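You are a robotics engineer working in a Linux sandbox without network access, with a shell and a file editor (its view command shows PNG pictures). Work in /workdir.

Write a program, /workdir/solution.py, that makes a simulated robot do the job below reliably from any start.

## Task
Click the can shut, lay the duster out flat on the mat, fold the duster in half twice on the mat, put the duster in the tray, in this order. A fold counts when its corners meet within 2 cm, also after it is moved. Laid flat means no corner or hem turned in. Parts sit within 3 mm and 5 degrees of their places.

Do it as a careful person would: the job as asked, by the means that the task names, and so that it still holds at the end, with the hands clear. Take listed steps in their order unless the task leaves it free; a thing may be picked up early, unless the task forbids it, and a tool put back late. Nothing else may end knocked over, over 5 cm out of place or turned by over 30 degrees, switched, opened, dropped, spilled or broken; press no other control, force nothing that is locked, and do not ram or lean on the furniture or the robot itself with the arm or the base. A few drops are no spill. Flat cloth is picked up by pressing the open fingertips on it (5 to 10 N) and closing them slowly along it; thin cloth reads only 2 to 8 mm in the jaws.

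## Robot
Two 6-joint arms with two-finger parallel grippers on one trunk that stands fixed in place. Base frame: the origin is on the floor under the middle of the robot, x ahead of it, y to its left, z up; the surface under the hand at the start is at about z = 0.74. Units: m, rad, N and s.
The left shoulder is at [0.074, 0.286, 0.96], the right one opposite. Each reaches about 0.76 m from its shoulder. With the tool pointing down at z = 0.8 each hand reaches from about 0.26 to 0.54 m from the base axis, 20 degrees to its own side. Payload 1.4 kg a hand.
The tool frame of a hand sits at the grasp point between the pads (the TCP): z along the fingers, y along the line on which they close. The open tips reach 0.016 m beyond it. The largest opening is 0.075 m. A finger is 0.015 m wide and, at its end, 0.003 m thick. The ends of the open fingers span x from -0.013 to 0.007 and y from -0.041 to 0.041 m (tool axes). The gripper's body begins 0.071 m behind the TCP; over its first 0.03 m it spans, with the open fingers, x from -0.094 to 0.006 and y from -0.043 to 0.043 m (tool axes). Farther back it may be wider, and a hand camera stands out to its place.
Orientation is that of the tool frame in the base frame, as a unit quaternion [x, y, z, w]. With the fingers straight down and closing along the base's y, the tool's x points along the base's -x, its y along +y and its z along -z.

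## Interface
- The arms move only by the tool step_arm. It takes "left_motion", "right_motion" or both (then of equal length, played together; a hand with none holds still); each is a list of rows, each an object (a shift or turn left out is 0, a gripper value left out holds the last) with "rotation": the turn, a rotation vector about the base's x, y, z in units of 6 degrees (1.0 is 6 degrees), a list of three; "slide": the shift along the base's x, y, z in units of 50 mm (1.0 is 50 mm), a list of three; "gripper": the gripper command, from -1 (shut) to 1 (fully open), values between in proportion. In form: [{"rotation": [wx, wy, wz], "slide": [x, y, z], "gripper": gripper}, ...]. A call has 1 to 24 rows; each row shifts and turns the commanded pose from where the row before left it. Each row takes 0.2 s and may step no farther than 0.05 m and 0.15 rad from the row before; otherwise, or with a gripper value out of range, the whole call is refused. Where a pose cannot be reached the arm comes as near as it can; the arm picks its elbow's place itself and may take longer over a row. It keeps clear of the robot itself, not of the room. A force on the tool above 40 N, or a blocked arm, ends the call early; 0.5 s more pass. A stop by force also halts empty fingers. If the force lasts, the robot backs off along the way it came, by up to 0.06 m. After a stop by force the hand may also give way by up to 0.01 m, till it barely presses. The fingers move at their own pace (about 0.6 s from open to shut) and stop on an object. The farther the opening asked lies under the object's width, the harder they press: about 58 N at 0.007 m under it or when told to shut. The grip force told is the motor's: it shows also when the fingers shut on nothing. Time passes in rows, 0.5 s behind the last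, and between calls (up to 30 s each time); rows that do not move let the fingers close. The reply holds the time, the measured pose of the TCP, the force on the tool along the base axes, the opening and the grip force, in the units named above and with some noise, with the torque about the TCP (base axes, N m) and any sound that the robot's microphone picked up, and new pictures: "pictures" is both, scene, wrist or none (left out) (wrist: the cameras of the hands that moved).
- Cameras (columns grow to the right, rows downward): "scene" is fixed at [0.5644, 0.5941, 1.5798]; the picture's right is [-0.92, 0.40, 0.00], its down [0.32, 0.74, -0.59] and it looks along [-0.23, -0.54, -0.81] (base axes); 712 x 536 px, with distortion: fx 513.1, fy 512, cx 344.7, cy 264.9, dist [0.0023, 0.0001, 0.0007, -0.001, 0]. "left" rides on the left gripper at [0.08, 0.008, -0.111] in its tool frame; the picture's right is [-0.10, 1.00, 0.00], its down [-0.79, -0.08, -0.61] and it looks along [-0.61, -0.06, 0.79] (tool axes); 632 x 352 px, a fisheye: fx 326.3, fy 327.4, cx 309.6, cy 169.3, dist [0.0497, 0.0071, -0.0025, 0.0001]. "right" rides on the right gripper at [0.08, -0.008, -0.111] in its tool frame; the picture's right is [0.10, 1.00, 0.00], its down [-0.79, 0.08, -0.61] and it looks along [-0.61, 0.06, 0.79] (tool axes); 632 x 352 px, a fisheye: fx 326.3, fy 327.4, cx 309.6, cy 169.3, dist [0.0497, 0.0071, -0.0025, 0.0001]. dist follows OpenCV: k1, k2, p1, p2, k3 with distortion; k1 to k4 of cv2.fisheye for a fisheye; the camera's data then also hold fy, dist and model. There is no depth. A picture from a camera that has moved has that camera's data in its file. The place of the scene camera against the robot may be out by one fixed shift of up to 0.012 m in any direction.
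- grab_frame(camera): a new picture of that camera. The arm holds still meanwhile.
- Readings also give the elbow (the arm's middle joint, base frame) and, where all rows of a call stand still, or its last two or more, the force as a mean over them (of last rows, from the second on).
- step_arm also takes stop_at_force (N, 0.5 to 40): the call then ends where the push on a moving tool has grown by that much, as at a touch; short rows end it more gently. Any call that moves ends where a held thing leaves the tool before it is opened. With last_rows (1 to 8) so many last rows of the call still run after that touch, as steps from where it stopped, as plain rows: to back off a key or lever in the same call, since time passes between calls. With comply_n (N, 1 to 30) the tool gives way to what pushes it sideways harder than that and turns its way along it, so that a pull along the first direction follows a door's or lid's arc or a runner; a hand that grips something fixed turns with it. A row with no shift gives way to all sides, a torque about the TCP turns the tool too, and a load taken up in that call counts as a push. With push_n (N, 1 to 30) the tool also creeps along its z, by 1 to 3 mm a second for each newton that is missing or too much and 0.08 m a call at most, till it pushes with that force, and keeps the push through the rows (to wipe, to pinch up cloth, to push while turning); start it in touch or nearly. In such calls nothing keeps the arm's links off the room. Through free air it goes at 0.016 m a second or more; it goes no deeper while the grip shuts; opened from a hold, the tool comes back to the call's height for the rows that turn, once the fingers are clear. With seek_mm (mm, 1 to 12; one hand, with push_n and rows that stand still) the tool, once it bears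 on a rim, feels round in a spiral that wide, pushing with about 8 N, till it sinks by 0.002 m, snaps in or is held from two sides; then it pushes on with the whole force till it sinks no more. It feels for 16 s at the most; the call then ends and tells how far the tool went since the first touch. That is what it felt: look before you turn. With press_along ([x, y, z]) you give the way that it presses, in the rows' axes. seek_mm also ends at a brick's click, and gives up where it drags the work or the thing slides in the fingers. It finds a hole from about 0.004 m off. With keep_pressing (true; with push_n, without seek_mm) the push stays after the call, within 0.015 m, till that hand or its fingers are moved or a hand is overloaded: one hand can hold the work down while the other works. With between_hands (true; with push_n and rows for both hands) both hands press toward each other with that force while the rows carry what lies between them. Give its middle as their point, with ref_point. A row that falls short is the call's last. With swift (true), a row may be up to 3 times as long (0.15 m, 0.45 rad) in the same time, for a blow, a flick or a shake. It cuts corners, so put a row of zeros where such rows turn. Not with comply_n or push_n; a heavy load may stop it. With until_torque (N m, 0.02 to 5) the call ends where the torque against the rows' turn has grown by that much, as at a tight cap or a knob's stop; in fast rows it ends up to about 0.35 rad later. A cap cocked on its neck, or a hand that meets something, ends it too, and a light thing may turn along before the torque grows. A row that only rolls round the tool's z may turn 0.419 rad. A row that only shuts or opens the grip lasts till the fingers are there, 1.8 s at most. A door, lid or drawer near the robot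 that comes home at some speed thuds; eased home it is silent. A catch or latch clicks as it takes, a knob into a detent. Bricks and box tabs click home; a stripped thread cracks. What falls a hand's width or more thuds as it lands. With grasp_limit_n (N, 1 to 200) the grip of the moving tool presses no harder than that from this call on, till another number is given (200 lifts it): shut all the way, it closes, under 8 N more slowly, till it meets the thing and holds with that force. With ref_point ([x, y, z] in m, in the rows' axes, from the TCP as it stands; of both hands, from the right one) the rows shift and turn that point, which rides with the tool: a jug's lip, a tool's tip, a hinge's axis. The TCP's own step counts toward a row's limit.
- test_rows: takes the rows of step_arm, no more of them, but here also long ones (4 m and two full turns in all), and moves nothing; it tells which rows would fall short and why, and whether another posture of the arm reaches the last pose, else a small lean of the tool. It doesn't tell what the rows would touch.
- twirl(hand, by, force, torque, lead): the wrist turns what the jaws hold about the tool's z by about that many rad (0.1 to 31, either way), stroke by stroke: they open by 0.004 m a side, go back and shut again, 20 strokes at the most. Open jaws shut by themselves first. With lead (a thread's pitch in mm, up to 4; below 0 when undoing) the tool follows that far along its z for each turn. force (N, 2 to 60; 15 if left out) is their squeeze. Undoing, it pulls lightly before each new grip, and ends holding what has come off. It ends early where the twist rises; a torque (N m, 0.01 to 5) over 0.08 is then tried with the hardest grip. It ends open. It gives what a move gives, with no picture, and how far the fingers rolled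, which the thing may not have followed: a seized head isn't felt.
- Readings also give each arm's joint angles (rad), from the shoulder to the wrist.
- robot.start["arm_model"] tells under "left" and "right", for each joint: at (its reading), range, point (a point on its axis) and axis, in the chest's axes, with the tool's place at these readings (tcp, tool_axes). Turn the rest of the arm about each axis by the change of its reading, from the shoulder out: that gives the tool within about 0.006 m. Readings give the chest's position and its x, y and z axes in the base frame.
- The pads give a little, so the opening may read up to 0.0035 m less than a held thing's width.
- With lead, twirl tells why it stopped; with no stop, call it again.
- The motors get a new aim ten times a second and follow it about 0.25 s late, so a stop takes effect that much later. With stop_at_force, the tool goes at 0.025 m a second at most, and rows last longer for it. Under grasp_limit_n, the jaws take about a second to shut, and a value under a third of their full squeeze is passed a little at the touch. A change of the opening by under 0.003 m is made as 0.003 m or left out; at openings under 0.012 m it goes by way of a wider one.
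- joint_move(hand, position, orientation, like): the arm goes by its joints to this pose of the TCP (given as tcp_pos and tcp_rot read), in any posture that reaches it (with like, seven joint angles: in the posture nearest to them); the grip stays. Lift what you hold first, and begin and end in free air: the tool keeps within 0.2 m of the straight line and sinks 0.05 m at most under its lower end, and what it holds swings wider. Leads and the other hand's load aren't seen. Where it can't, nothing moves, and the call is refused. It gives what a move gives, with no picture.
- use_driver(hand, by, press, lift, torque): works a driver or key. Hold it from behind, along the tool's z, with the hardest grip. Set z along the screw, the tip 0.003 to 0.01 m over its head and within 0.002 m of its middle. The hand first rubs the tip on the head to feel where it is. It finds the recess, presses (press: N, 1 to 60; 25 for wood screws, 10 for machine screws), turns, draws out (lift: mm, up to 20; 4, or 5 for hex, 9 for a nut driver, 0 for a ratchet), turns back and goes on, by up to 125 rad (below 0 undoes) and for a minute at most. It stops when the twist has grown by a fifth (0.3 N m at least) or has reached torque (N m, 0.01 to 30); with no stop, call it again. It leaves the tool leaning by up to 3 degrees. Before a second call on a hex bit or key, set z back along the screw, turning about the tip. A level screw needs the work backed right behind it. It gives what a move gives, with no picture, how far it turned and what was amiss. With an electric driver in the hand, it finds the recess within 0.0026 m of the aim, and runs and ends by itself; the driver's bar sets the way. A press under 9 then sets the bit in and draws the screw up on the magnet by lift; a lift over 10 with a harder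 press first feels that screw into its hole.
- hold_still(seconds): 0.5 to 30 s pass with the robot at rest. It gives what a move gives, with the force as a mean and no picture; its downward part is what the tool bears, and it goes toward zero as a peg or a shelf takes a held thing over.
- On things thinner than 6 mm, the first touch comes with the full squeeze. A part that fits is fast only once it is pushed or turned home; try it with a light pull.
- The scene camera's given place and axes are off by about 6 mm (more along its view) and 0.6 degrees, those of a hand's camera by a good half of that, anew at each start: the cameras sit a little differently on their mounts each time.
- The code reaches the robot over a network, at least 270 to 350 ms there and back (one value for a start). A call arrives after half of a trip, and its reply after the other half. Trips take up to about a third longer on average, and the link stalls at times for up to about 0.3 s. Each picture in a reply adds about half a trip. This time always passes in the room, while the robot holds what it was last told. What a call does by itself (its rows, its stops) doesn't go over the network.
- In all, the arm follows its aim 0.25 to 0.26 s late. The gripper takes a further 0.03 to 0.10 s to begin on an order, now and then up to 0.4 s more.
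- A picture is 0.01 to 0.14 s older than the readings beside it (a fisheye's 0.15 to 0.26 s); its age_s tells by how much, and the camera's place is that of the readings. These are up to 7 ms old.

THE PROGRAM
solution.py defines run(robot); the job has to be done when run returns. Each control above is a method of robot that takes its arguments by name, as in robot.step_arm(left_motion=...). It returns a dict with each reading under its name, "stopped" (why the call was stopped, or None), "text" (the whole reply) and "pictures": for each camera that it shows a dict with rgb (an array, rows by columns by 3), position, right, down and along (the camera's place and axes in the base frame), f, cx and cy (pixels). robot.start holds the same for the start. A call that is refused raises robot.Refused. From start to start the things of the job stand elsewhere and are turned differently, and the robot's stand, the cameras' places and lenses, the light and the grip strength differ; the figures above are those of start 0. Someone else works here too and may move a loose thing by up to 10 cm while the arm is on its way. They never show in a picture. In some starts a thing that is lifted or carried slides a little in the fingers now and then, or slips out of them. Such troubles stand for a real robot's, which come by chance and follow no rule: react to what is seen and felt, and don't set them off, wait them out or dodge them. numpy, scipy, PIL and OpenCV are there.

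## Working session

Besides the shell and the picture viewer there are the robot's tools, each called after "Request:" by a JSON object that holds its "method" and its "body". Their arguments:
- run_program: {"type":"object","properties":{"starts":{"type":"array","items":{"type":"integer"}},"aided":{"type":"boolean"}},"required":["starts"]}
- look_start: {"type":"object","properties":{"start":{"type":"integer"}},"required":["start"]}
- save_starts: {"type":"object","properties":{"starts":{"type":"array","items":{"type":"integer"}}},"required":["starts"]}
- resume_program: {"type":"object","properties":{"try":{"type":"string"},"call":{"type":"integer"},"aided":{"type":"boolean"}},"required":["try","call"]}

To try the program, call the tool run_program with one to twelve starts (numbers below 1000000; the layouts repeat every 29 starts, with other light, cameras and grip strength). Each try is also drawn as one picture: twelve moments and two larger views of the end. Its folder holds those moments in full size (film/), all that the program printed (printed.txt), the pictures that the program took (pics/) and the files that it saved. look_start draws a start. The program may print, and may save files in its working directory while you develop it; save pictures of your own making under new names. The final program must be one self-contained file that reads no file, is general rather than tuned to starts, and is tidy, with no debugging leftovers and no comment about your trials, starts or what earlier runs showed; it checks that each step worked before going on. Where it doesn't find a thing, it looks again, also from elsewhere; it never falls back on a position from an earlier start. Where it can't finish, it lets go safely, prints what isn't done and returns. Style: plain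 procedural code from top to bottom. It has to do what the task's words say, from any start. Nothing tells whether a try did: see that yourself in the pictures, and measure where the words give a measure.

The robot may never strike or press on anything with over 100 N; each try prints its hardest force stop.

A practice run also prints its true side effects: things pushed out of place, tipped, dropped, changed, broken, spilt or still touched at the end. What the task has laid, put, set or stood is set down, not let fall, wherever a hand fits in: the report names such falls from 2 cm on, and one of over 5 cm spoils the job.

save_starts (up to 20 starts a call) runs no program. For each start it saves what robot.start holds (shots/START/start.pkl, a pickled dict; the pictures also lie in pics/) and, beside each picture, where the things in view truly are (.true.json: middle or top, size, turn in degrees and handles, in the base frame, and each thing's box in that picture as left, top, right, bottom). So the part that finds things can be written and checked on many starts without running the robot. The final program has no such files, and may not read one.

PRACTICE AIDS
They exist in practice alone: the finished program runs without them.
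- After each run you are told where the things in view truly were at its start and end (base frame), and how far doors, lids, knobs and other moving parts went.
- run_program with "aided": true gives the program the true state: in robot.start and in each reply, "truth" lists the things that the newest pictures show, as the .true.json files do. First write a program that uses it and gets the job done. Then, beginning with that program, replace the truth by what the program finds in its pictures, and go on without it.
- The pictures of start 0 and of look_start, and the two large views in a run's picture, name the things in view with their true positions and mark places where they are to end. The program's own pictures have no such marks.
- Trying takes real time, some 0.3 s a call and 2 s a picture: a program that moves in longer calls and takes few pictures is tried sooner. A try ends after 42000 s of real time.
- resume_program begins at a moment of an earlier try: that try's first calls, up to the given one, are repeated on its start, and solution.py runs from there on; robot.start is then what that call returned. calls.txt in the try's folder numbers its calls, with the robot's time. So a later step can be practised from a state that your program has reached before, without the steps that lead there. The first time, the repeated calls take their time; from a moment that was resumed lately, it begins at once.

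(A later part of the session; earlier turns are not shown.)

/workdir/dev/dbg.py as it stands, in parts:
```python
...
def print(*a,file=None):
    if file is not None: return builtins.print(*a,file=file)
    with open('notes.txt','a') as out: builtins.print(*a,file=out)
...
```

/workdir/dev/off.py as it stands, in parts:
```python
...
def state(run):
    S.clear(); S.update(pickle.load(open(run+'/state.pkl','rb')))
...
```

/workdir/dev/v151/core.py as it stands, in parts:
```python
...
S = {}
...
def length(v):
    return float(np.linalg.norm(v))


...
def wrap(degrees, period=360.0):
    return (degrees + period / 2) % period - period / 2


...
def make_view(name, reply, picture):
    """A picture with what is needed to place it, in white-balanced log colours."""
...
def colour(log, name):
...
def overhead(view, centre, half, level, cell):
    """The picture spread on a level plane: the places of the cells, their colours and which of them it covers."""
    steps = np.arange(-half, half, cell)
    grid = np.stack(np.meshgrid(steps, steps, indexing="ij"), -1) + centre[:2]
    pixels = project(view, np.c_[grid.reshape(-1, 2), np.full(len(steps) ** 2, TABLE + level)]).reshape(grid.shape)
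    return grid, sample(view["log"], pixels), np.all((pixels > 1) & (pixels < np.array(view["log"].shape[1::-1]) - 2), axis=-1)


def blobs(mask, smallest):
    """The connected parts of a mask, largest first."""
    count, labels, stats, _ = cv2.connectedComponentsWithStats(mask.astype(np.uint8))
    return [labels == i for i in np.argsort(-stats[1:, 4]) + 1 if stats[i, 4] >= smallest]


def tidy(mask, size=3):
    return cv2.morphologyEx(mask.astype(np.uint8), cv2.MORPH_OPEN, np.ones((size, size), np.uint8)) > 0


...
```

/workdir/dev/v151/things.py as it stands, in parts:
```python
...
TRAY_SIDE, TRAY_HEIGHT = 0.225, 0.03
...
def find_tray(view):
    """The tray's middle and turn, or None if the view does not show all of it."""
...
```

```bash
cd /workdir/runs/151_start157; tail -22 log.txt | cut -c1-150; ls pics | tail -8; cat /workdir/dev/core.py | sed -n 1,330p
```

```text
904 travel<hover l [419 248  78] d[ 7 -3 -3] y55 p-0 r1.0 f[0 0 0] o75.0  
908 travel<park l [213 412 236] d[ 7 -2 -6] y20 p-0 r1.1 f[ 1 -1 -1] o75.0 r [ 216 -410  231] d[ 4  0 -1] y-20 p-1 r-0.1 f[-2  2 -2] o75.0  
911 travel<hover l [316 303 243] d[ 7 -4 -5] y-0 p9 r0.9 f[-2  0 -2] o75.0  
915 travel<hover l [305 384 230] d[ 5 -3 -5] y-53 p15 r1.0 f[-1 -1 -1] o75.0  
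918 travel<hover l [378 338 242] d[ 6 -4 -3] y6 p10 r0.7 f[-2  0 -2] o75.0  
921 travel<park l [213 413 236] d[ 7 -3 -6] y20 p-0 r0.9 f[3 0 1] o75.0 r [ 216 -410  231] d[ 4  0 -1] y-20 p-1 r-0.1 f[-2  1 -1] o75.0  
924 travel<hover l [315 301 244] d[ 8 -2 -5] y-0 p10 r0.9 f[-4  1 -2] o75.0  
928 travel<hover l [305 383 231] d[ 5 -3 -6] y-53 p15 r1.0 f[-2 -1  0] o75.0  
931 travel<hover l [378 337 242] d[ 6 -4 -4] y6 p10 r0.7 f[-3  0 -2] o75.0  
934 travel<park l [214 412 236] d[ 6 -2 -6] y20 p-0 r0.9 f[2 0 1] o75.0 r [ 217 -411  230] d[3 1 0] y-20 p-1 r-0.1 f[-2  1 -1] o75.0  
937 travel<hover l [316 302 242] d[ 8 -3 -3] y-0 p10 r0.9 f[-2  0 -2] o75.0  
941 travel<hover l [304 382 230] d[ 6 -2 -4] y-53 p15 r0.6 f[-2 -2 -2] o75.0  
944 travel<hover l [378 337 243] d[ 6 -3 -4] y6 p10 r0.6 f[-3  0 -3] o75.0  
947 travel<park l [213 413 235] d[ 7 -3 -5] y20 p-0 r0.9 f[2 0 1] o75.0 r [ 217 -411  230] d[3 1 0] y-20 p-1 r-0.1 f[-2  2 -1] o75.0  
950 travel<hover l [317 302 243] d[ 7 -2 -4] y-0 p10 r0.8 f[-2  1 -2] o75.0  
954 travel<hover l [304 383 230] d[ 5 -3 -5] y-53 p15 r0.6 f[-2 -2 -2] o75.0  
957 travel<hover l [378 337 242] d[ 6 -3 -3] y6 p10 r0.7 f[-3  0 -2] o75.0  
960 travel<park l [214 412 235] d[ 6 -2 -5] y20 p-0 r0.8 f[3 1 1] o75.0 r [ 217 -411  231] d[ 3  1 -1] y-20 p-1 r-0.1 f[-2  1 -2] o75.0  
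963 travel<hover l [317 301 243] d[ 7 -1 -4] y-0 p10 r0.9 f[-2  0 -1] o75.0  
967 travel<hover l [304 382 230] d[ 5 -2 -5] y-53 p15 r0.5 f[-3 -1 -2] o75.0  
970 travel<hover l [379 337 242] d[ 5 -3 -3] y6 p10 r0.7 f[-2  0 -1] o75.0  
973 travel<park l [214 412 236] d[ 6 -2 -6] y20 p0 r0.8 f[2 1 1] o75.0 r [ 217 -411  231] d[ 3  1 -1] y-20 p-1 r-0.1 f[-2  1 -1] o75.0  
515_left.json
515_left.png
516_left.json
516_left.png
517_left.json
517_left.png
519_scene.json
519_scene.png
import cv2
import numpy as np
from scipy.optimize import least_squares
from scipy.spatial.transform import Rotation

HANDS = ("left", "right")
SIDE = {"left": 1.0, "right": -1.0}
OTHER = {"left": "right", "right": "left"}
UP = np.array([0.0, 0.0, 1.0])
TABLE = 0.74
OPEN = 0.075
DOWN_TOOL = np.diag([-1.0, 1.0, -1.0])
TIP = np.array([0.003, 0.0, 0.016])
ERROR_TERMS = 24

S = {}


# ---------------------------------------------------------------- geometry

def unit(v):
    v = np.asarray(v, float)
    return v / (np.linalg.norm(v) + 1e-12)


def length(v):
    return float(np.linalg.norm(v))


def rot(v):
    return cv2.Rodrigues(np.asarray(v, float))[0]


def rotvec(R):
    return Rotation.from_matrix(R).as_rotvec()


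def heading(v):
    return float(np.degrees(np.arctan2(v[1], v[0])))


def direction(degrees):
    return np.array([np.cos(np.radians(degrees)), np.sin(np.radians(degrees))])


def wrap(degrees, period=360.0):
    return (degrees + period / 2) % period - period / 2


def above(xy, level):
    return np.array([xy[0], xy[1], TABLE + level])


# ---------------------------------------------------------------- arm model

def tool(yaw, pitch=0.0):
    """Fingers down, turned by yaw and leaning forward by pitch (degrees)."""
    return rot([0, 0, np.radians(yaw)]) @ rot([0, -np.radians(pitch), 0]) @ DOWN_TOOL


def shoulder(hand):
    return np.array([0.06, 0.3 * SIDE[hand], 0.96])


def arm_chain(hand, p, R):
    """Joint points and axes for a TCP pose, and how far it is from the arm's limits."""
    upper, fore = 0.264, 0.2523
    wrist = p - 0.044 * R[:, 0] - 0.1663 * R[:, 2]
    w = wrist - shoulder(hand)
    Z = rot([0, 0, np.arctan2(w[1], w[0])])
    M = Z.T @ R @ DOWN_TOOL
    pitch, side, roll = np.arctan2(M[0, 2], M[2, 2]), -np.arcsin(np.clip(M[1, 2], -1, 1)), np.arctan2(M[1, 0], M[1, 1])
    x, z = np.hypot(w[0], w[1]) - 0.02 + 0.074 * np.sin(pitch), w[2] + 0.074 * np.cos(pitch)
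    span = np.hypot(x, z)
    bend = np.arccos(np.clip((span ** 2 - upper ** 2 - fore ** 2) / (2 * upper * fore), -1, 1))
    lift = np.arctan2(x, z) - np.arctan2(fore * np.sin(bend), upper + fore * np.cos(bend))
    elbow = bend + 0.2402
    room = min((upper + fore - span) * 8, 3.054 - elbow, 1.536 - abs(pitch + np.pi - lift - elbow),
               1.536 - abs(side), 2.059 - abs(roll), lift + 1.2)
    P = Z @ rot([0, pitch, 0])
    top = shoulder(hand) + 0.02 * Z[:, 0]
    points = [shoulder(hand), top, top + upper * Z @ [np.sin(lift), 0, np.cos(lift)], wrist + 0.074 * P[:, 2], wrist, wrist]
    return np.array(points), np.array([UP, Z[:, 1], Z[:, 1], Z[:, 1], P[:, 0], R[:, 2]]), room


def error_basis(hand, p, R):
    """Turn and shift of the tool for each kind of error: joint zeros, mounts, sag and link lengths."""
    points, axes, _ = arm_chain(hand, p, R)
    joint = np.c_[axes, np.cross(axes, p - points)]
    load = np.sum(axes * np.cross(p - 0.04 * R[:, 0] - 0.13 * R[:, 2] - points, -UP), axis=1)
    eye, none = np.eye(3), np.zeros((3, 3))
    links = np.diff(points[1:5], axis=0)
    return np.vstack([0.03 * joint,
                      0.012 * np.c_[eye, np.cross(eye, p - points[0])][:2], 0.007 * np.c_[none, eye],
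                      0.008 * np.c_[R.T, none], 0.005 * np.c_[none, R.T],
                      0.1 * (joint * load[:, None])[1:5],
                      0.003 * np.c_[none, links / np.linalg.norm(links, axis=1, keepdims=True)]]).T


def read_pose(hand, reply=None):
    reply = reply or S["reply"]
    return np.array(reply[hand + "_tcp_pos"], float), Rotation.from_quat(reply[hand + "_tcp_rot"]).as_matrix()


def to_true(hand, p, R):
    """Where the fingertips truly are when the arm reads this pose."""
    e = error_basis(hand, p, R) @ S["error"][hand]
    R = rot(e[:3]) @ R
    return p + e[3:] + R @ (TIP + S["tip"][hand]), R


def to_read(hand, tip, R):
    p, Q = tip - R @ TIP, R
    for _ in range(3):
        e = error_basis(hand, p, Q) @ S["error"][hand]
        p, Q = tip - e[3:] - R @ (TIP + S["tip"][hand]), rot(-e[:3]) @ R
    return p, Q


def pose(hand):
    return to_true(hand, *read_pose(hand))


def aim(hand):
    return to_true(hand, *S["aim"][hand])


def hand_points(tip, R, width):
    """Points on the fingers, the gripper's body and, last, the camera."""
    fingers = [(x, side * (width / 2 + 0.003 + 0.27 * s), -s) for s in (0, 0.015, 0.03, 0.05, 0.07) for side in (-1, 1)
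               for x in (0.004, -0.006 - 0.45 * s, -0.016 - 0.9 * s)]
    body = [(x, y, -s) for x in (0.005, -0.045, -0.097) for y in (-0.05, 0, 0.05) for s in (0.087, 0.13, 0.18)]
    return tip + np.array(fingers + body + [(0.04, 0, -0.135), (0.08, 0, -0.121)]) @ R.T


def clearance(points, posts):
    """The least distance from points to upright posts given by their tops."""
    d = points[:, None] - posts[None]
    d[..., 2] = np.maximum(d[..., 2], 0)
    return float(np.sqrt((d ** 2).sum(2).min())) if len(posts) else 1.0


def margin(hand, tip, R):
    """How easily a pose is reached: below 0 not at all, from 0.2 on freely. The robot's own beam and post count."""
    p, Q = to_read(hand, np.asarray(tip, float), R)
    points = hand_points(p + Q @ TIP, Q, OPEN)
    beam = np.maximum(points[:, 0] - 0.172, points[:, 2] - 0.86).min()
    post = length((points[-1] - shoulder(hand))[:2]) - 0.095
    return min(arm_chain(hand, p, Q)[2], 16 * beam, 16 * post)


def easiest(hand, tip, turns):
    """The first of these turns that the arm reaches with ease, or else the best."""
    tip, best = np.asarray(tip, float), None
    for R in turns:
        room = min(margin(hand, tip, R), 0.2)
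        if best is None or room > best[0]:
            best = room, R
        if room >= 0.2:
            break
    return tip, best[1]


def posed(hand, tip, yaw, lean=0.0, most=35.0):
    """A pose at this point with both fingertips level, leaning as nearly as it can by lean."""
    return easiest(hand, tip, (tool(yaw, pitch) for pitch in sorted(np.arange(-20, most + 0.1, 2.5), key=lambda pitch: abs(pitch - lean))))


def reaching(hand, tip, R):
    """A pose at this point, turned like R but leaning away from the shoulder as far as the arm needs."""
    outward = heading(tip - shoulder(hand))
    return easiest(hand, tip, (tool(outward, tilt) @ tool(outward).T @ R for tilt in np.arange(0, 70, 2.5)))


# ---------------------------------------------------------------- motion

def line(hand, start, goal, step=0.03, rows=None):
    """Poses along a straight way; the wrist rolls the way round that it can."""
    (p0, R0), (p1, R1) = start, goal
    y0, y1 = (heading(p - shoulder(hand)) + wrap(heading(R[:, 1]) - 90 - heading(p - shoulder(hand))) for p, R in (start, goal))
    L0, L1 = tool(y0).T @ R0, tool(y1).T @ R1
    lean = rotvec(L1 @ L0.T)
    rows = rows or max(1, int(np.ceil(max(length(p1 - p0) / step, np.hypot(length(lean), np.radians(y1 - y0)) / 0.13))))
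    return [(p0 + (p1 - p0) * t, tool(y0 + (y1 - y0) * t) @ rot(lean * t) @ L0) for t in np.arange(1, rows + 1) / rows]


def next_row(hand, goal):
    """The row that leads to a pose (None: the last one). Friction holds each joint back, so each is sent a little farther."""
    (p0, R0), (sent, turned) = S["aim"][hand], S["sent"][hand]
    p, R = S["aim"][hand] = (p0, R0) if goal is None else to_read(hand, *goal)
    points, axes, _ = arm_chain(hand, p, R)
    J = np.c_[axes, np.cross(axes, p - points)].T
    turning = np.linalg.lstsq(J, np.r_[rotvec(R @ R0.T), p - p0], rcond=1e-3)[0]
    slack = np.array([0.004, 0.047 * length((points[4] - points[0])[:2]), 0.012, 0.01, 0.01, 0.01])
    S["lead"][hand] = np.clip(S["lead"][hand] + 6 * (turning - np.clip(turning, -0.001, 0.001)), -slack, slack)
    lead = J @ S["lead"][hand]
    slide, turn = p + lead[3:] - sent, rotvec(rot(lead[:3]) @ R @ turned.T)
    share = 1 / max(1, length(slide) / 0.0495, length(turn) / 0.148)
    S["sent"][hand] = sent + share * slide, rot(share * turn) @ turned
    return {"slide": (share * slide / 0.05).tolist(), "rotation": (share * turn / np.radians(6)).tolist()}


def restart(hand):
    """Go on from the pose that the arm reads."""
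    S["aim"][hand], S["sent"][hand], S["lead"][hand], S["pressed"][hand] = read_pose(hand), read_pose(hand), np.zeros(6), np.inf


def rebase(hand, change):
    """Take it that the arm's aim has moved unseen, as it does in pressing."""
    for key in ("aim", "sent"):
        S[key][hand] = S[key][hand][0] + change, S[key][hand][1]


def play(paths, widths=None, **options):
    """Send true fingertip poses, one a row (None holds still), with the openings wanted in each row."""
    widths, count = widths or {}, max(len(path) for path in paths.values())
    for first in range(0, count, 24):
        motions, last = {}, min(count, first + 24)
        for hand, path in paths.items():
            rows = motions[hand + "_motion"] = [next_row(hand, path[k] if k < len(path) else None) for k in range(first, last)]
            for row, width in zip(rows, np.atleast_1d(widths.get(hand, []))[first:]):
                row["gripper"] = float(np.clip(2 * width / OPEN - 1, -1, 1))
        S["reply"] = S["robot"].step_arm(**motions, **{k: v for k, v in options.items() if k != "pictures" or last == count})
        S["heard"] += str(S["reply"].get("heard") or "")
        cut_short = S["reply"]["stopped"] or "hand out of reach" in S["reply"]["text"]
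        for hand in paths:
            z, aimed = read_pose(hand)[0][2], S["aim"][hand][0][2]
            if cut_short:
                restart(hand)
            elif "push_n" in options:
                rebase(hand, (z - options["push_n"] / 500 - aimed) * UP)
                S["pressed"][hand] = z
            elif z > S["pressed"][hand] + 0.006:
                rebase(hand, (z - aimed) * UP)
                S["pressed"][hand] = np.inf
        if cut_short:
            return False
    return True


def move(goals, step=0.04, widths=None, rest=0, **options):
    """Straight lines to the goals, all hands arriving together."""
    starts = {hand: aim(hand) for hand in goals}
    rows = max(len(line(hand, starts[hand], goals[hand], step)) for hand in goals)
    return play({hand: line(hand, starts[hand], goals[hand], rows=rows) + [None] * rest for hand in goals}, widths, **options)


def shift(hands, offset, step=0.03, **options):
    return move({hand: (aim(hand)[0] + offset, aim(hand)[1]) for hand in hands}, step, **options)


def grip(hands, widths, **options):
    return play({hand: [None] * len(widths) for hand in hands}, {hand: widths for hand in hands}, **options)


def press(hands, width, rows, **options):
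    """Press the fingertips down. The first row takes up the joints' slack, or the tips would slide outward."""
    return play({hand: [(aim(hand)[0] - 0.005 * UP, aim(hand)[1])] + [None] * rows for hand in hands}, {hand: width for hand in hands}, **options)


def opening(hand):
    return S["reply"][hand + "_opening"]


def height(hand):
    return pose(hand)[0][2] - TABLE


def blocked(hand):
    """Whether something holds the hand up."""
    return aim(hand)[0][2] - pose(hand)[0][2] < -0.022 or S["reply"][hand + "_wrist_force"][2] > 16


def settle(goals, tolerance=0.002, tries=3, loose=0.008):
    """Correct the hands till they read at these poses."""
    def worst():
        return max(length(p - pose(hand)[0]) + 0.06 * length(rotvec(R @ pose(hand)[1].T)) for hand, (p, R) in goals.items())

    for _ in range(tries):
        if not tolerance < worst() < 0.045 or any(map(blocked, goals)):
            break
        if not move({hand: (aim(hand)[0] + p - pose(hand)[0], R @ pose(hand)[1].T @ aim(hand)[1]) for hand, (p, R) in goals.items()}, 0.012, rest=1):
            return False
    with open("settle.txt", "a") as out: out.write("%s %d %.1f %.1f\n" % (sys._getframe(1).f_code.co_name, _, worst() * 1000, tolerance * 1000)) #dbg
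    return worst() < loose


def lower(hand, p, R, **options):
    """Come down the last few centimetres onto a point, straight from above."""
    return (margin(hand, p, R) > 0.05 and move({hand: (p + 0.02 * UP, R)}, 0.015, rest=1, **options)
            and settle({hand: (p + 0.018 * UP, R)}, 0.006, 2, loose=0.015) and not blocked(hand)
            and shift([hand], p + 0.002 * UP - pose(hand)[0], 0.006, rest=1) and settle({hand: (p, R)}))


def travel(goals, level=0.12, widths=None, **options):
    """Go to the goals over the top of everything on the table."""
    paths = {}
    for hand, (p, R) in goals.items():
        here = aim(hand)
        rise, over = (reaching(hand, above(q, level), Q) if q[2] < TABLE + level - 0.01 else (q, Q) for q, Q in (here, (p, R)))
        paths[hand] = line(hand, here, rise, 0.035) + line(hand, rise, over, 0.045) + line(hand, over, (p, R), 0.025) + [None] * 2
    arrived = play(paths, widths, **options)
    for hand in goals:
        off = read_pose(hand)[0] - S["aim"][hand][0]
        if length(off) > 0.012:
            rebase(hand, off)
    return arrived


def shut(hands, rows=3, **options):
    """Close the fingers; true if each hand then holds something."""
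    grip(hands, list(np.linspace(max(map(opening, hands)), 0, rows + 1)[1:]), **options)
    for _ in range(3):
        if S["reply"]["stopped"]:
            grip(hands, [0], **options)
    return holding(hands)


def holding(hands):
    return all(0.0003 < opening(hand) < 0.018 for hand in hands)


# ---------------------------------------------------------------- cameras

def lens(cam):
    return np.array([cam["f"], cam.get("fy", cam["f"])]), np.array([cam["cx"], cam["cy"]]), np.array(cam.get("dist", [0.0] * 5), float)


def rays(cam, pixels):
    """Unit rays through pixels, in the camera's own axes."""
```

View /workdir/runs/151_start157/pics/519_scene.png

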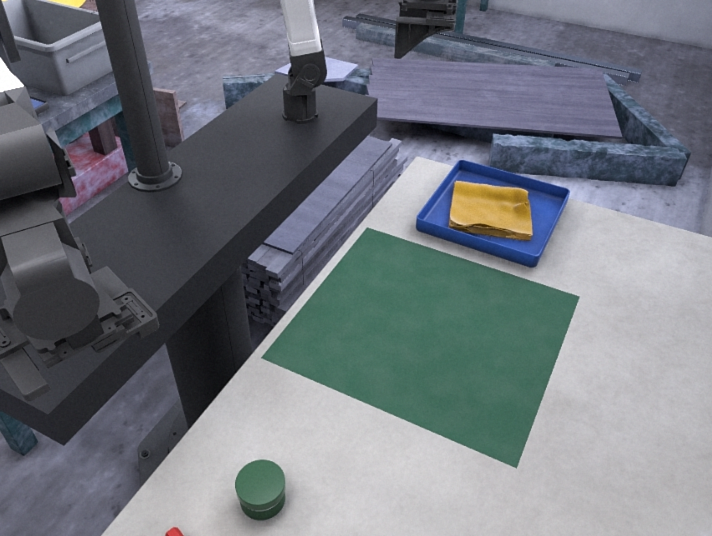

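```bash
cat /workdir/dev/core.py | sed -n 330,630p
```

```text
    """Unit rays through pixels, in the camera's own axes."""
    f, centre, dist = lens(cam)
    m = (np.asarray(pixels, float).reshape(-1, 2) - centre) / f
    if cam.get("model") == "fisheye":
        bent = angle = np.linalg.norm(m, axis=1) + 1e-9
        for _ in range(6):
            angle = bent / np.polyval(np.r_[dist[3::-1], 1], angle ** 2)
        return np.c_[m * (np.sin(angle) / bent)[:, None], np.cos(angle)]
    d = np.c_[cv2.undistortPoints(m[:, None], np.eye(3), dist)[:, 0], np.ones(len(m))] if len(m) else np.zeros((0, 3))
    return d / np.linalg.norm(d, axis=1, keepdims=True)


def pixels_of(cam, d):
    """Pixels of directions given in the camera's own axes."""
    f, centre, dist = lens(cam)
    if cam.get("model") == "fisheye":
        r = np.hypot(d[:, 0], d[:, 1]) + 1e-12
        angle = np.minimum(np.arctan2(r, d[:, 2]), 1.6)
        return d[:, :2] * (angle * np.polyval(np.r_[dist[3::-1], 1], angle ** 2) / r)[:, None] * f + centre
    x, y = np.clip(d[:, :2] / np.maximum(d[:, 2:], 1e-3), -2, 2).T
    r2 = x * x + y * y
    k = 1 + dist[0] * r2 + dist[1] * r2 ** 2 + dist[4] * r2 ** 3
    return np.c_[x * k + 2 * dist[2] * x * y + dist[3] * (r2 + 2 * x * x),
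                 y * k + 2 * dist[3] * x * y + dist[2] * (r2 + 2 * y * y)] * f + centre


def camera_pose(view, e=None):
    """The camera's true place and axes."""
    if e is None:
        e = view["basis"] @ S["error"][view["name"]]
    E = rot(e[:3])
    return view["pivot"] + e[3:] + E @ (view["position"] - view["pivot"]), E @ view["axes"]


def project(view, points):
    place, axes = camera_pose(view)
    return pixels_of(view, (np.asarray(points, float).reshape(-1, 3) - place) @ axes)


def on_plane(view, pixels, level=0.0):
    """Where pixels lie on a level plane at this height over the table."""
    place, axes = camera_pose(view)
    d = rays(view, pixels) @ axes.T
    return place[:2] + d[:, :2] * ((TABLE + level - place[2]) / np.minimum(d[:, 2], -0.02))[:, None]


def sample(image, pixels):
    q = np.asarray(pixels, np.float32)
    flat = q.reshape(len(q), -1, 2)
    return cv2.remap(image, flat, None, cv2.INTER_LINEAR, borderMode=cv2.BORDER_REPLICATE).reshape(q.shape[:-1] + image.shape[2:])


def make_view(name, reply, picture):
    """A picture with what is needed to place it, in white-balanced log colours."""
    view = dict(picture, name=name, position=np.array(picture["position"], float))
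    u, _, vt = np.linalg.svd(np.array([picture["right"], picture["down"], picture["along"]], float).T)
    view["axes"] = u @ vt
    if name == "scene":
        view["pivot"], view["basis"] = view["position"], np.diag([0.01] * 3 + [0.01] * 3)
    else:
        view["pivot"], view["tool"] = read_pose(name, reply)
        view["basis"], view["opening"] = error_basis(name, view["pivot"], view["tool"]), reply[name + "_opening"]
    x = cv2.GaussianBlur(picture["rgb"].astype(np.float32), (0, 0), 0.8) + 4
    top = x.max(2)
    pale = (x.min(2) > 0.75 * top) & (top > np.percentile(top, 60)) & (top < 250)
    if name not in S["white"] and pale.sum() > 2000:
        S["white"][name] = np.median(x[pale], axis=0)
    white = S["white"].get(name, np.ones(3, np.float32))
    view["log"] = np.log(x * (white.mean() / white)).astype(np.float32)
    return view


def colour(log, name):
    r, g, b = log.transpose(2, 0, 1)
    if name == "green":
        return (g - r > 0.3) & (g - b > 0.08)
    if name == "greenish":
        return (g - r > 0.08) & (g - b > 0.06)
    if name == "wax":
        return (r - b > 0.2) & (r - g > -0.05) & (r - g < 0.6) & (g - b > 0.12)
    if name == "blue":
        return (b - r > 0.55) & (b - g > 0.35)
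    return (r - b > 0.33) & ((r - g > 0.03) | (r > 5.45)) & (r - g < 0.6) & (g - b > 0.17)


def overhead(view, centre, half, level, cell):
    """The picture spread on a level plane: the places of the cells, their colours and which of them it covers."""
    steps = np.arange(-half, half, cell)
    grid = np.stack(np.meshgrid(steps, steps, indexing="ij"), -1) + centre[:2]
    pixels = project(view, np.c_[grid.reshape(-1, 2), np.full(len(steps) ** 2, TABLE + level)]).reshape(grid.shape)
    return grid, sample(view["log"], pixels), np.all((pixels > 1) & (pixels < np.array(view["log"].shape[1::-1]) - 2), axis=-1)


def blobs(mask, smallest):
    """The connected parts of a mask, largest first."""
    count, labels, stats, _ = cv2.connectedComponentsWithStats(mask.astype(np.uint8))
    return [labels == i for i in np.argsort(-stats[1:, 4]) + 1 if stats[i, 4] >= smallest]


def tidy(mask, size=3):
    return cv2.morphologyEx(mask.astype(np.uint8), cv2.MORPH_OPEN, np.ones((size, size), np.uint8)) > 0


def outline(mask):
    """Border pixels of a mask, and the outward direction at each."""
    contours, _ = cv2.findContours(mask.astype(np.uint8), cv2.RETR_LIST, cv2.CHAIN_APPROX_NONE)
    if not contours:
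        return np.zeros((0, 2)), np.zeros((0, 2))
    p = np.vstack(contours)[:, 0]
    soft = cv2.GaussianBlur(mask.astype(np.float32), (0, 0), 2.5)
    n = -np.c_[cv2.Sobel(soft, -1, 1, 0)[p[:, 1], p[:, 0]], cv2.Sobel(soft, -1, 0, 1)[p[:, 1], p[:, 0]]]
    inside = (p.min(1) > 5) & (p[:, 0] < mask.shape[1] - 6) & (p[:, 1] < mask.shape[0] - 6)
    return p[inside].astype(float), (n / (np.linalg.norm(n, axis=1, keepdims=True) + 1e-9))[inside]


def table_border(view, mask):
    """Exact pixels of a dark mask's border where the pale table lies behind it."""
    p, n = outline(mask)
    if not len(p):
        return p
    t = np.arange(-3, 5.1, 0.5)
    r, g, b = sample(view["log"], p[:, None] + n[:, None] * t[:, None]).transpose(2, 0, 1)
    good = (np.abs(r - g)[:, -1] < 0.1) & (np.abs(b - g)[:, -1] < 0.12) & (r[:, -1] - r[:, 0] > 0.7)
    v = np.exp(r)
    share = np.clip((v[:, -1:] - v) / (v[:, -1:] - v[:, :1] + 1e-6), 0, 1)
    return (p + n * (t[0] - 0.25 + 0.5 * share.sum(1))[:, None])[good]


# ---------------------------------------------------------------- calibration on the mat's edges

def mat_corners(mat=None):
    x, y, turn, a, b = S["mat"] if mat is None else mat
    return np.array([[a, b], [-a, b], [-a, -b], [a, -b]]) @ rot([0, 0, turn])[:2, :2].T + [x, y]


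def mat_pixels(view):
    parts = blobs(tidy(colour(view["log"], "green"), 5), 600)
    if not parts:
        return np.zeros((0, 2))
    return table_border(view, np.any([m for m in parts if m.sum() > 0.2 * parts[0].sum()], axis=0))


def edge_misfit(view, x, sides=None):
    """Pixel distances from the seen mat edge to the model; x is the camera's error, then the mat."""
    place, axes = camera_pose(view, x[:6])
    d = view["edge"] @ axes.T
    a = np.c_[mat_corners(x[6:]), np.full(4, TABLE)] - place
    b = np.roll(a, -1, axis=0)
    n = np.cross(a, b)
    n /= np.linalg.norm(n, axis=1, keepdims=True)
    off = d @ n.T
    if sides is None:
        a, b = (v / np.linalg.norm(v, axis=1, keepdims=True) for v in (a, b))
        beyond = np.maximum(0, np.maximum(-d @ np.cross(n, a).T, -d @ np.cross(b, n).T))
        sides = np.argmin(np.hypot(off, beyond), axis=1)
    return off[np.arange(len(d)), sides] * view["f"], sides


def calibrate(scales=(3.0, 1.5)):
    """Fit the mat, the scene camera and both arms' errors to all mat edges seen so far."""
    spans = {"scene": slice(5, 11), "left": slice(11, 11 + ERROR_TERMS), "right": slice(11 + ERROR_TERMS, None)}
    for scale in scales:
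        x = np.r_[S["mat"], S["error"]["scene"], S["error"]["left"], S["error"]["right"]]
        prior = np.r_[np.full(5, 1 / 0.03 ** 2), np.ones(len(x) - 5)]
        H, g = np.diag(prior), prior * (x - np.r_[S["mat_seen"], np.zeros(len(x) - 5)])
        for view in S["edges"]:
            local = np.r_[view["basis"] @ S["error"][view["name"]], S["mat"]]
            r, sides = edge_misfit(view, local)
            J = np.array([edge_misfit(view, local + 1e-5 * e, sides)[0] - r for e in np.eye(11)]).T / 1e-5
            A = np.zeros((len(r), len(x)))
            A[:, :5], A[:, spans[view["name"]]] = J[:, 6:], J[:, :6] @ view["basis"]
            w = (2.0 if view["name"] == "scene" else 0.25) / (1 + (r / scale) ** 2)
            H, g = H + A.T @ (A * w[:, None]), g + A.T @ (w * r)
        x -= np.linalg.solve(H, g)
        S["mat"] = x[:5]
        S["error"] = {name: x[span] for name, span in spans.items()}


def remember_edges(view):
    edge = mat_pixels(view)
    if len(edge) >= 40:
        edge = edge[np.linspace(0, len(edge) - 1, 200 if view["name"] == "scene" else 48).astype(int)]
        S["edges"].append(dict({k: view[k] for k in ("name", "position", "axes", "pivot", "basis", "f")}, edge=rays(view, edge)))


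def views(learn=True):
    """The pictures of the last reply; the mat's edges in them refine the calibration."""
    found = {name: make_view(name, S["reply"], picture) for name, picture in S["reply"].get("pictures", {}).items()}
    if learn:
        for name in HANDS:
            if name in found:
                remember_edges(found[name])
        calibrate()
    return found


def parked(hand, swing=0.0):
    """The hand's pose at rest, swung outward round the shoulder by so many degrees."""
    Z = rot([0, 0, np.radians(swing * SIDE[hand])])
    return shoulder(hand) + Z @ [0.16, 0.11 * SIDE[hand], 0.01], Z @ tool(20 * SIDE[hand])


def in_sight(hand, swing):
    """How many points of a parked arm stand between the scene camera and the work."""
    eye = np.array(S["robot"].start["pictures"]["scene"]["position"])
    sights = np.vstack([hand_points(*parked(hand, swing), OPEN), arm_chain(hand, *parked(hand, swing))[0][2:]]) - eye
    shadows = eye[:2] + sights[:, :2] * (TABLE - eye[2]) / np.minimum(sights[:, 2:], -0.01)
    return np.all(np.abs(shadows - [0.42, 0.1]) < [0.24, 0.4], axis=1).sum()


def picture_of(name):
    return make_view(name, S["reply"], S["robot"].grab_frame(camera=name)["pictures"][name])


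def look():
    """A new scene picture; a parked arm that would hide the work swings aside for it."""
    arcs = {}
    for hand in HANDS:
        swing = min(range(0, 106, 15), key=lambda swing: in_sight(hand, swing) + swing / 8)
        if swing and length(aim(hand)[0] - parked(hand)[0]) < 0.05:
            arcs[hand] = [parked(hand, angle) for angle in range(0, swing + 1, 5)]
    if arcs:
        play({hand: arc + [None] * 2 for hand, arc in arcs.items()})
    view = picture_of("scene")
    if arcs:
        play({hand: arc[::-1] for hand, arc in arcs.items()})
    return view


def find_fingertips(hand, shots):
    """How far the fingertips lie from where the hand's camera expects them."""
    view = shots[0]
    bright = np.max([2.5 * np.exp(v["log"].max(2)) - 1.5 * np.exp(v["log"].min(2)) for v in shots], axis=0)

    def expected(offset):
        tips = view["pivot"] + (offset + [[0.0065, -0.0388, 0.0135], [0.0065, 0.0388, 0.0135]]) @ view["tool"].T
        return pixels_of(view, (tips - view["position"]) @ view["axes"])

    seen = []
    for u, v in np.round(expected(np.zeros(3))).astype(int):
        patch = cv2.resize(bright[v - 30:v + 45, u - 30:u + 30], None, fx=4, fy=4, interpolation=cv2.INTER_LINEAR)
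        dark = blobs(patch < 0.6 * np.percentile(patch, 5) + 0.4 * np.percentile(patch, 50), 1000)
        if not dark or dark[0][0].any():
            return np.zeros(3)
        rows, columns = np.nonzero(dark[0])
        seen.append([u - 30.4 + columns[rows < rows.min() + 8].mean() / 4, v - 30.4 + rows.min() / 4])
    fit = least_squares(lambda d: np.r_[(expected(d) - seen).ravel(), d / 0.008], np.zeros(3))
    return fit.x if length(fit.x) < 0.015 else np.zeros(3)


def begin(robot):
    S.clear()
    S.update(robot=robot, done=0, reply=robot.start, edges=[], white={}, heard="", aim={}, sent={}, lead={}, pressed={},
             tip={hand: np.zeros(3) for hand in HANDS},
             error={"scene": np.zeros(6), "left": np.zeros(ERROR_TERMS), "right": np.zeros(ERROR_TERMS)})
    for hand in HANDS:
        restart(hand)


def find_mat(view):
    if len(mat_pixels(view)) < 200:
        return False
    points = on_plane(view, outline(blobs(tidy(colour(view["log"], "green"), 7), 1)[0])[0])
    centre, size, turn = cv2.minAreaRect(points.astype(np.float32))
    if abs(wrap(turn, 180)) > 45:
        size = size[::-1]
    S["mat"] = S["mat_seen"] = np.r_[centre, np.radians(wrap(turn, 90)), np.array(size) / 2]
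    remember_edges(view)
    calibrate((30, 10, 3))
    return True


def park(hands=HANDS):
    """Bring the open hands out of the scene camera's way; an arm that is stuck draws back a little first."""
    for _ in range(3):
        if travel({hand: parked(hand) for hand in hands}, widths={hand: OPEN for hand in hands}):
            break
        for hand in hands:
            p, R = pose(hand)
            move({hand: reaching(hand, p + 0.04 * unit(above(shoulder(hand) + [0.25, 0, 0], 0.25) - p), R)})


def survey():
    """Find the mat, then view it with both hands to learn where the arms truly are."""
    park()
    if not find_mat(look()):
        return False
    x, y = S["mat"][:2]
    shots = {hand: [] for hand in HANDS}
    plan = [((-0.20, 0.20, 0.22), 35, 0), ((-0.02, 0.20, 0.13), 75, 10), ((-0.17, 0.13, 0.11), 5, 15), ((-0.10, 0.17, 0.20), 45, 25)]
    for (dx, dy, level), yaw, pitch in plan:
        move({hand: posed(hand, above((max(x + dx, 0.23), y + dy * SIDE[hand]), level), -yaw * SIDE[hand], pitch) for hand in HANDS},
             0.048, rest=2, pictures="wrist")
        for hand, view in views(False).items():
            shots[hand].append(view)
            remember_edges(view)
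    calibrate((40, 20, 10, 5, 3, 1.5, 1.5))
    for hand in HANDS:
        S["tip"][hand] = find_fingertips(hand, shots[hand])
    return True
```

```bash
cd /workdir/dev; cat ed.py; cat > t15.py <<'P'
import glob,json,pickle,sys,numpy as np,cv2
exec(open('core.py').read()+open('things.py').read())
def load(f):
    j=json.load(open(f[:-4]+'.json')); j['rgb']=cv2.imread(f)[...,::-1].copy(); return j
def filled(mask):
    whole = np.zeros(mask.shape, np.uint8)
    for contour in cv2.findContours(tidy(mask,2).astype(np.uint8), cv2.RETR_EXTERNAL, cv2.CHAIN_APPROX_SIMPLE)[0]:
        cv2.fillConvexPoly(whole, cv2.convexHull(contour), 1)
    return whole > 0
def find_tray2(view):
    cell, centre = 0.002, S["mat"][:2] + [0, 0.25]
    grid, foot, _ = overhead(view, centre, 0.36, 0.002, cell)
    _, rim, seen = overhead(view, centre, 0.36, TRAY_HEIGHT, cell)
    foot, rim = colour(foot, "blue"), colour(rim, "blue") & seen
    for part in blobs(tidy(filled(foot)&filled(rim)), 0.01 / cell ** 2):
        middle, size, turn = cv2.minAreaRect(grid[part].astype(np.float32))
        if np.abs(np.array(size) - TRAY_SIDE).max() < 0.022:
            return np.array(middle), wrap(turn, 90)
for r in sorted(glob.glob('/workdir/runs/151_*')+glob.glob('/workdir/runs/144_*')+glob.glob('/workdir/runs/141_*')):
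    S.clear(); S.update(pickle.load(open(r+'/state.pkl','rb')))
    fs=sorted(glob.glob(r+'/pics/*_scene.png'),key=lambda f:int(f.split('/')[-1].split('_')[0])); fs=fs[::-max(1,len(fs)//14)]
    out=[]
    for f in fs:
        p=load(f)
        if 'f' not in p: p['f']=p['fx']
        v=make_view('scene',None,p); a,b=find_tray(v),find_tray2(v)
        out.append('%.0f'%(length(a[0]-b[0])*1000) if a and b else 'old' if a else 'NEW' if b else '-')
    print(r[14:],*out)
P
python3 t15.py
```

```text
import re
def sub(f,a,b,cnt=1):
    s=open(f).read(); assert a in s,(f,a); open(f,'w').write(s.replace(a,b,cnt))
def _find(s,name):
    m=re.search(r'^def %s\(.*?(?=\n\n\n(?:def |# ---)|\n*\Z)'%name,s,re.S|re.M); assert m,name; return m
def put(f,name,text):
    s=open(f).read(); m=_find(s,name); open(f,'w').write(s[:m.start()]+text.strip('\n')+s[m.end():])
def cut(f,name):
    s=open(f).read(); m=_find(s,name); open(f,'w').write(s[:m.start()-3]+s[m.end():]); return m.group(0)
def after(f,name,text):
    s=open(f).read(); m=_find(s,name); open(f,'w').write(s[:m.end()]+'\n\n\n'+text.strip('\n')+s[m.end():])
141_start133 3 NEW - 3 3 3 3 - 3 3 3 - 3 3
141_start134 4 4 4 4 4 4 4 4 4 4 4 4 4 4 3 3
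141_start135 3 3 3 3 3 3 3 3 3 3 3 3 3 3
141_start136 3 3 - 3 3 3 3 3 3 - 3 3 - 3 3 3 3 3 3 3 3
141_start137 3 3 3 3 3 3 3 3 3 3 3 3 3 3 3
141_start138 3 2 3 3 3 3 2 3 3 3 3 3 3 3 3
141_start139 4 4 4 4 4 4 4 4 4 4 4 4 4 4 4 4 4 3 3 3
141_start140 NEW NEW NEW 4 4 - 3 NEW 4 3 3 4 4 - NEW 4 3
141_start141 6 6 6 6 6 6 6 6 6 6 6 6 6 6 6 6 6 6 3 3
141_start142 3 3 3 3 3 3 3 3 3 3 3 3 3 3 3 3 3 3 3 3 3 3
141_start143 3 3 3 3 3 3 3 3 3 3 3 3 2 3 3 3 3 3 3 3 3 3 3 3 3
141_start144 NEW - 2 2 2 - - - 2 2 2 2 2 3 3
144_start136 3 3 3 3 - 3 3 3 3 3 3 - - - 3 3
144_start138 3 3 3 3 3 3 3 3 3 3 3 3 3 3 3
144_start141 5 5 5 5 5 5 5 5 5 5 5 5 5 5 5 5 3 3
144_start142 3 NEW 3 3 3 3 3 3 3 3 3 3 3 3 3 3 3 3
144_start143 3 3 3 3 3 3 3 3 3 3 3 3 3 3 3 3
144_start145 3 3 3 3 3 3 3 2 3 3 3 3 3 3 3 3
144_start146 3 3 3 3 3 3 3 3 3 3 3 3 3 3 3
144_start147 8 8 8 8 8 8 8 8 8 8 8 9 8 8 8 8 3 3
144_start148 3 3 3 3 3 3 3 3 3 3 3 3 3 3 3
144_start149 NEW NEW 4 3 3 3 3 3 5 3 3 3 3 3 3
144_start150 3 3 3 3 3 3 3 3 3 3 3 3 3 3 3 3 3 3 3 3Traceback (most recent call last):
  File "/workdir/dev/t15.py", line 20, in <module>
    S.clear(); S.update(pickle.load(open(r+'/state.pkl','rb')))
                                    ~~~~^^^^^^^^^^^^^^^^^^^^^
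FileNotFoundError: [Errno 2] No such file or directory: '/workdir/runs/144_start151/state.pkl'
```

```bash
cd /workdir/dev; sed -i 's/tidy(mask,2).astype/mask.astype/; s/^    S.clear(); S.update/    if not glob.glob(r+"\/state.pkl"): continue\n    S.clear(); S.update/' t15.py; python3 t15.py | cut -c1-90
```

```text
141_start133 0 NEW - 0 0 0 4 - 0 0 0 - 0 0
141_start134 3 3 3 3 3 3 3 3 3 2 3 3 2 3 0 1
141_start135 0 0 0 0 0 0 0 0 0 0 0 0 0 0
141_start136 0 0 - 0 0 0 0 0 0 - 0 0 - 0 0 0 0 0 0 0 0
141_start137 0 1 0 0 0 0 0 0 0 0 0 0 0 0 0
141_start138 0 1 0 0 0 0 1 0 0 1 1 1 0 0 0
141_start139 1 1 1 1 1 1 1 1 1 1 1 1 1 1 1 1 1 0 0 0
141_start140 NEW NEW NEW 1 1 - 0 NEW 5 1 2 0 1 - NEW 1 0
141_start141 3 3 3 3 3 3 3 3 3 3 3 3 3 3 3 3 3 3 0 0
141_start142 1 1 1 1 1 1 1 1 1 1 1 1 1 1 1 1 1 0 0 0 0 0
141_start143 0 0 0 0 0 0 0 0 0 0 0 0 1 1 0 0 0 0 0 0 0 0 0 0 0
141_start144 NEW - 1 1 1 - - - 1 1 1 1 1 0 0
144_start136 1 1 1 1 - 0 0 0 0 0 0 - - - 0 0
144_start138 0 0 0 0 0 0 0 0 0 0 0 0 0 0 0
144_start141 2 2 2 2 2 2 2 2 2 2 3 2 2 2 2 3 0 0
144_start142 0 NEW 1 0 1 0 1 0 1 1 1 0 1 1 1 1 0 0
144_start143 0 0 1 1 0 1 1 1 1 1 0 1 1 1 1 0
144_start145 0 0 0 0 0 0 0 1 0 0 0 0 0 0 0 0
144_start146 0 1 0 0 0 0 0 0 0 0 0 1 0 0 0
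144_start147 6 6 6 6 6 6 6 6 6 6 6 6 6 6 6 6 0 0
144_start148 0 0 0 0 0 0 0 0 0 0 0 0 0 0 0
144_start149 NEW NEW 1 0 0 0 0 0 2 0 0 0 0 0 0
144_start150 0 0 0 0 0 0 0 0 0 0 0 0 0 0 0 0 0 0 0 0
151_start152 0 1 0 0 0 1 0 0 0 0 0 0 0 0 0 0 0
151_start153 1 - NEW 2 - 1 - 1 1 1 1 - - 2 0
151_start154 1 1 1 1 1 NEW 1 0 NEW 1 1 0 1 1 0
151_start155 0 0 0 - 0 0 0 - 1 1 1 0 - 1 0 0
151_start156 0 2 1 1 0 - 1 1 1 1 1 1 - 0 0
151_start157 NEW NEW 0 0 0 NEW 0 0 0 0 0 NEW 0 0 0 0 0
151_start158 0 0 0 0 0 0 0 0 0 0 0 0 0 0 0
151_start159 3 3 3 3 3 3 3 3 3 3 3 3 3 3 3
151_start160 0 1 1 1 1 1 1 1 1 1 1 1 1 1 0 0
151_start161 1 1 1 1 1 1 1 1 0 1 1 0 1 1 0
151_start162 NEW NEW 1 0 0 0 0 1 1 0 1 1 0 0 0
151_start163 2 2 2 2 2 2 2 2 2 2 2 2 2 2 0
```

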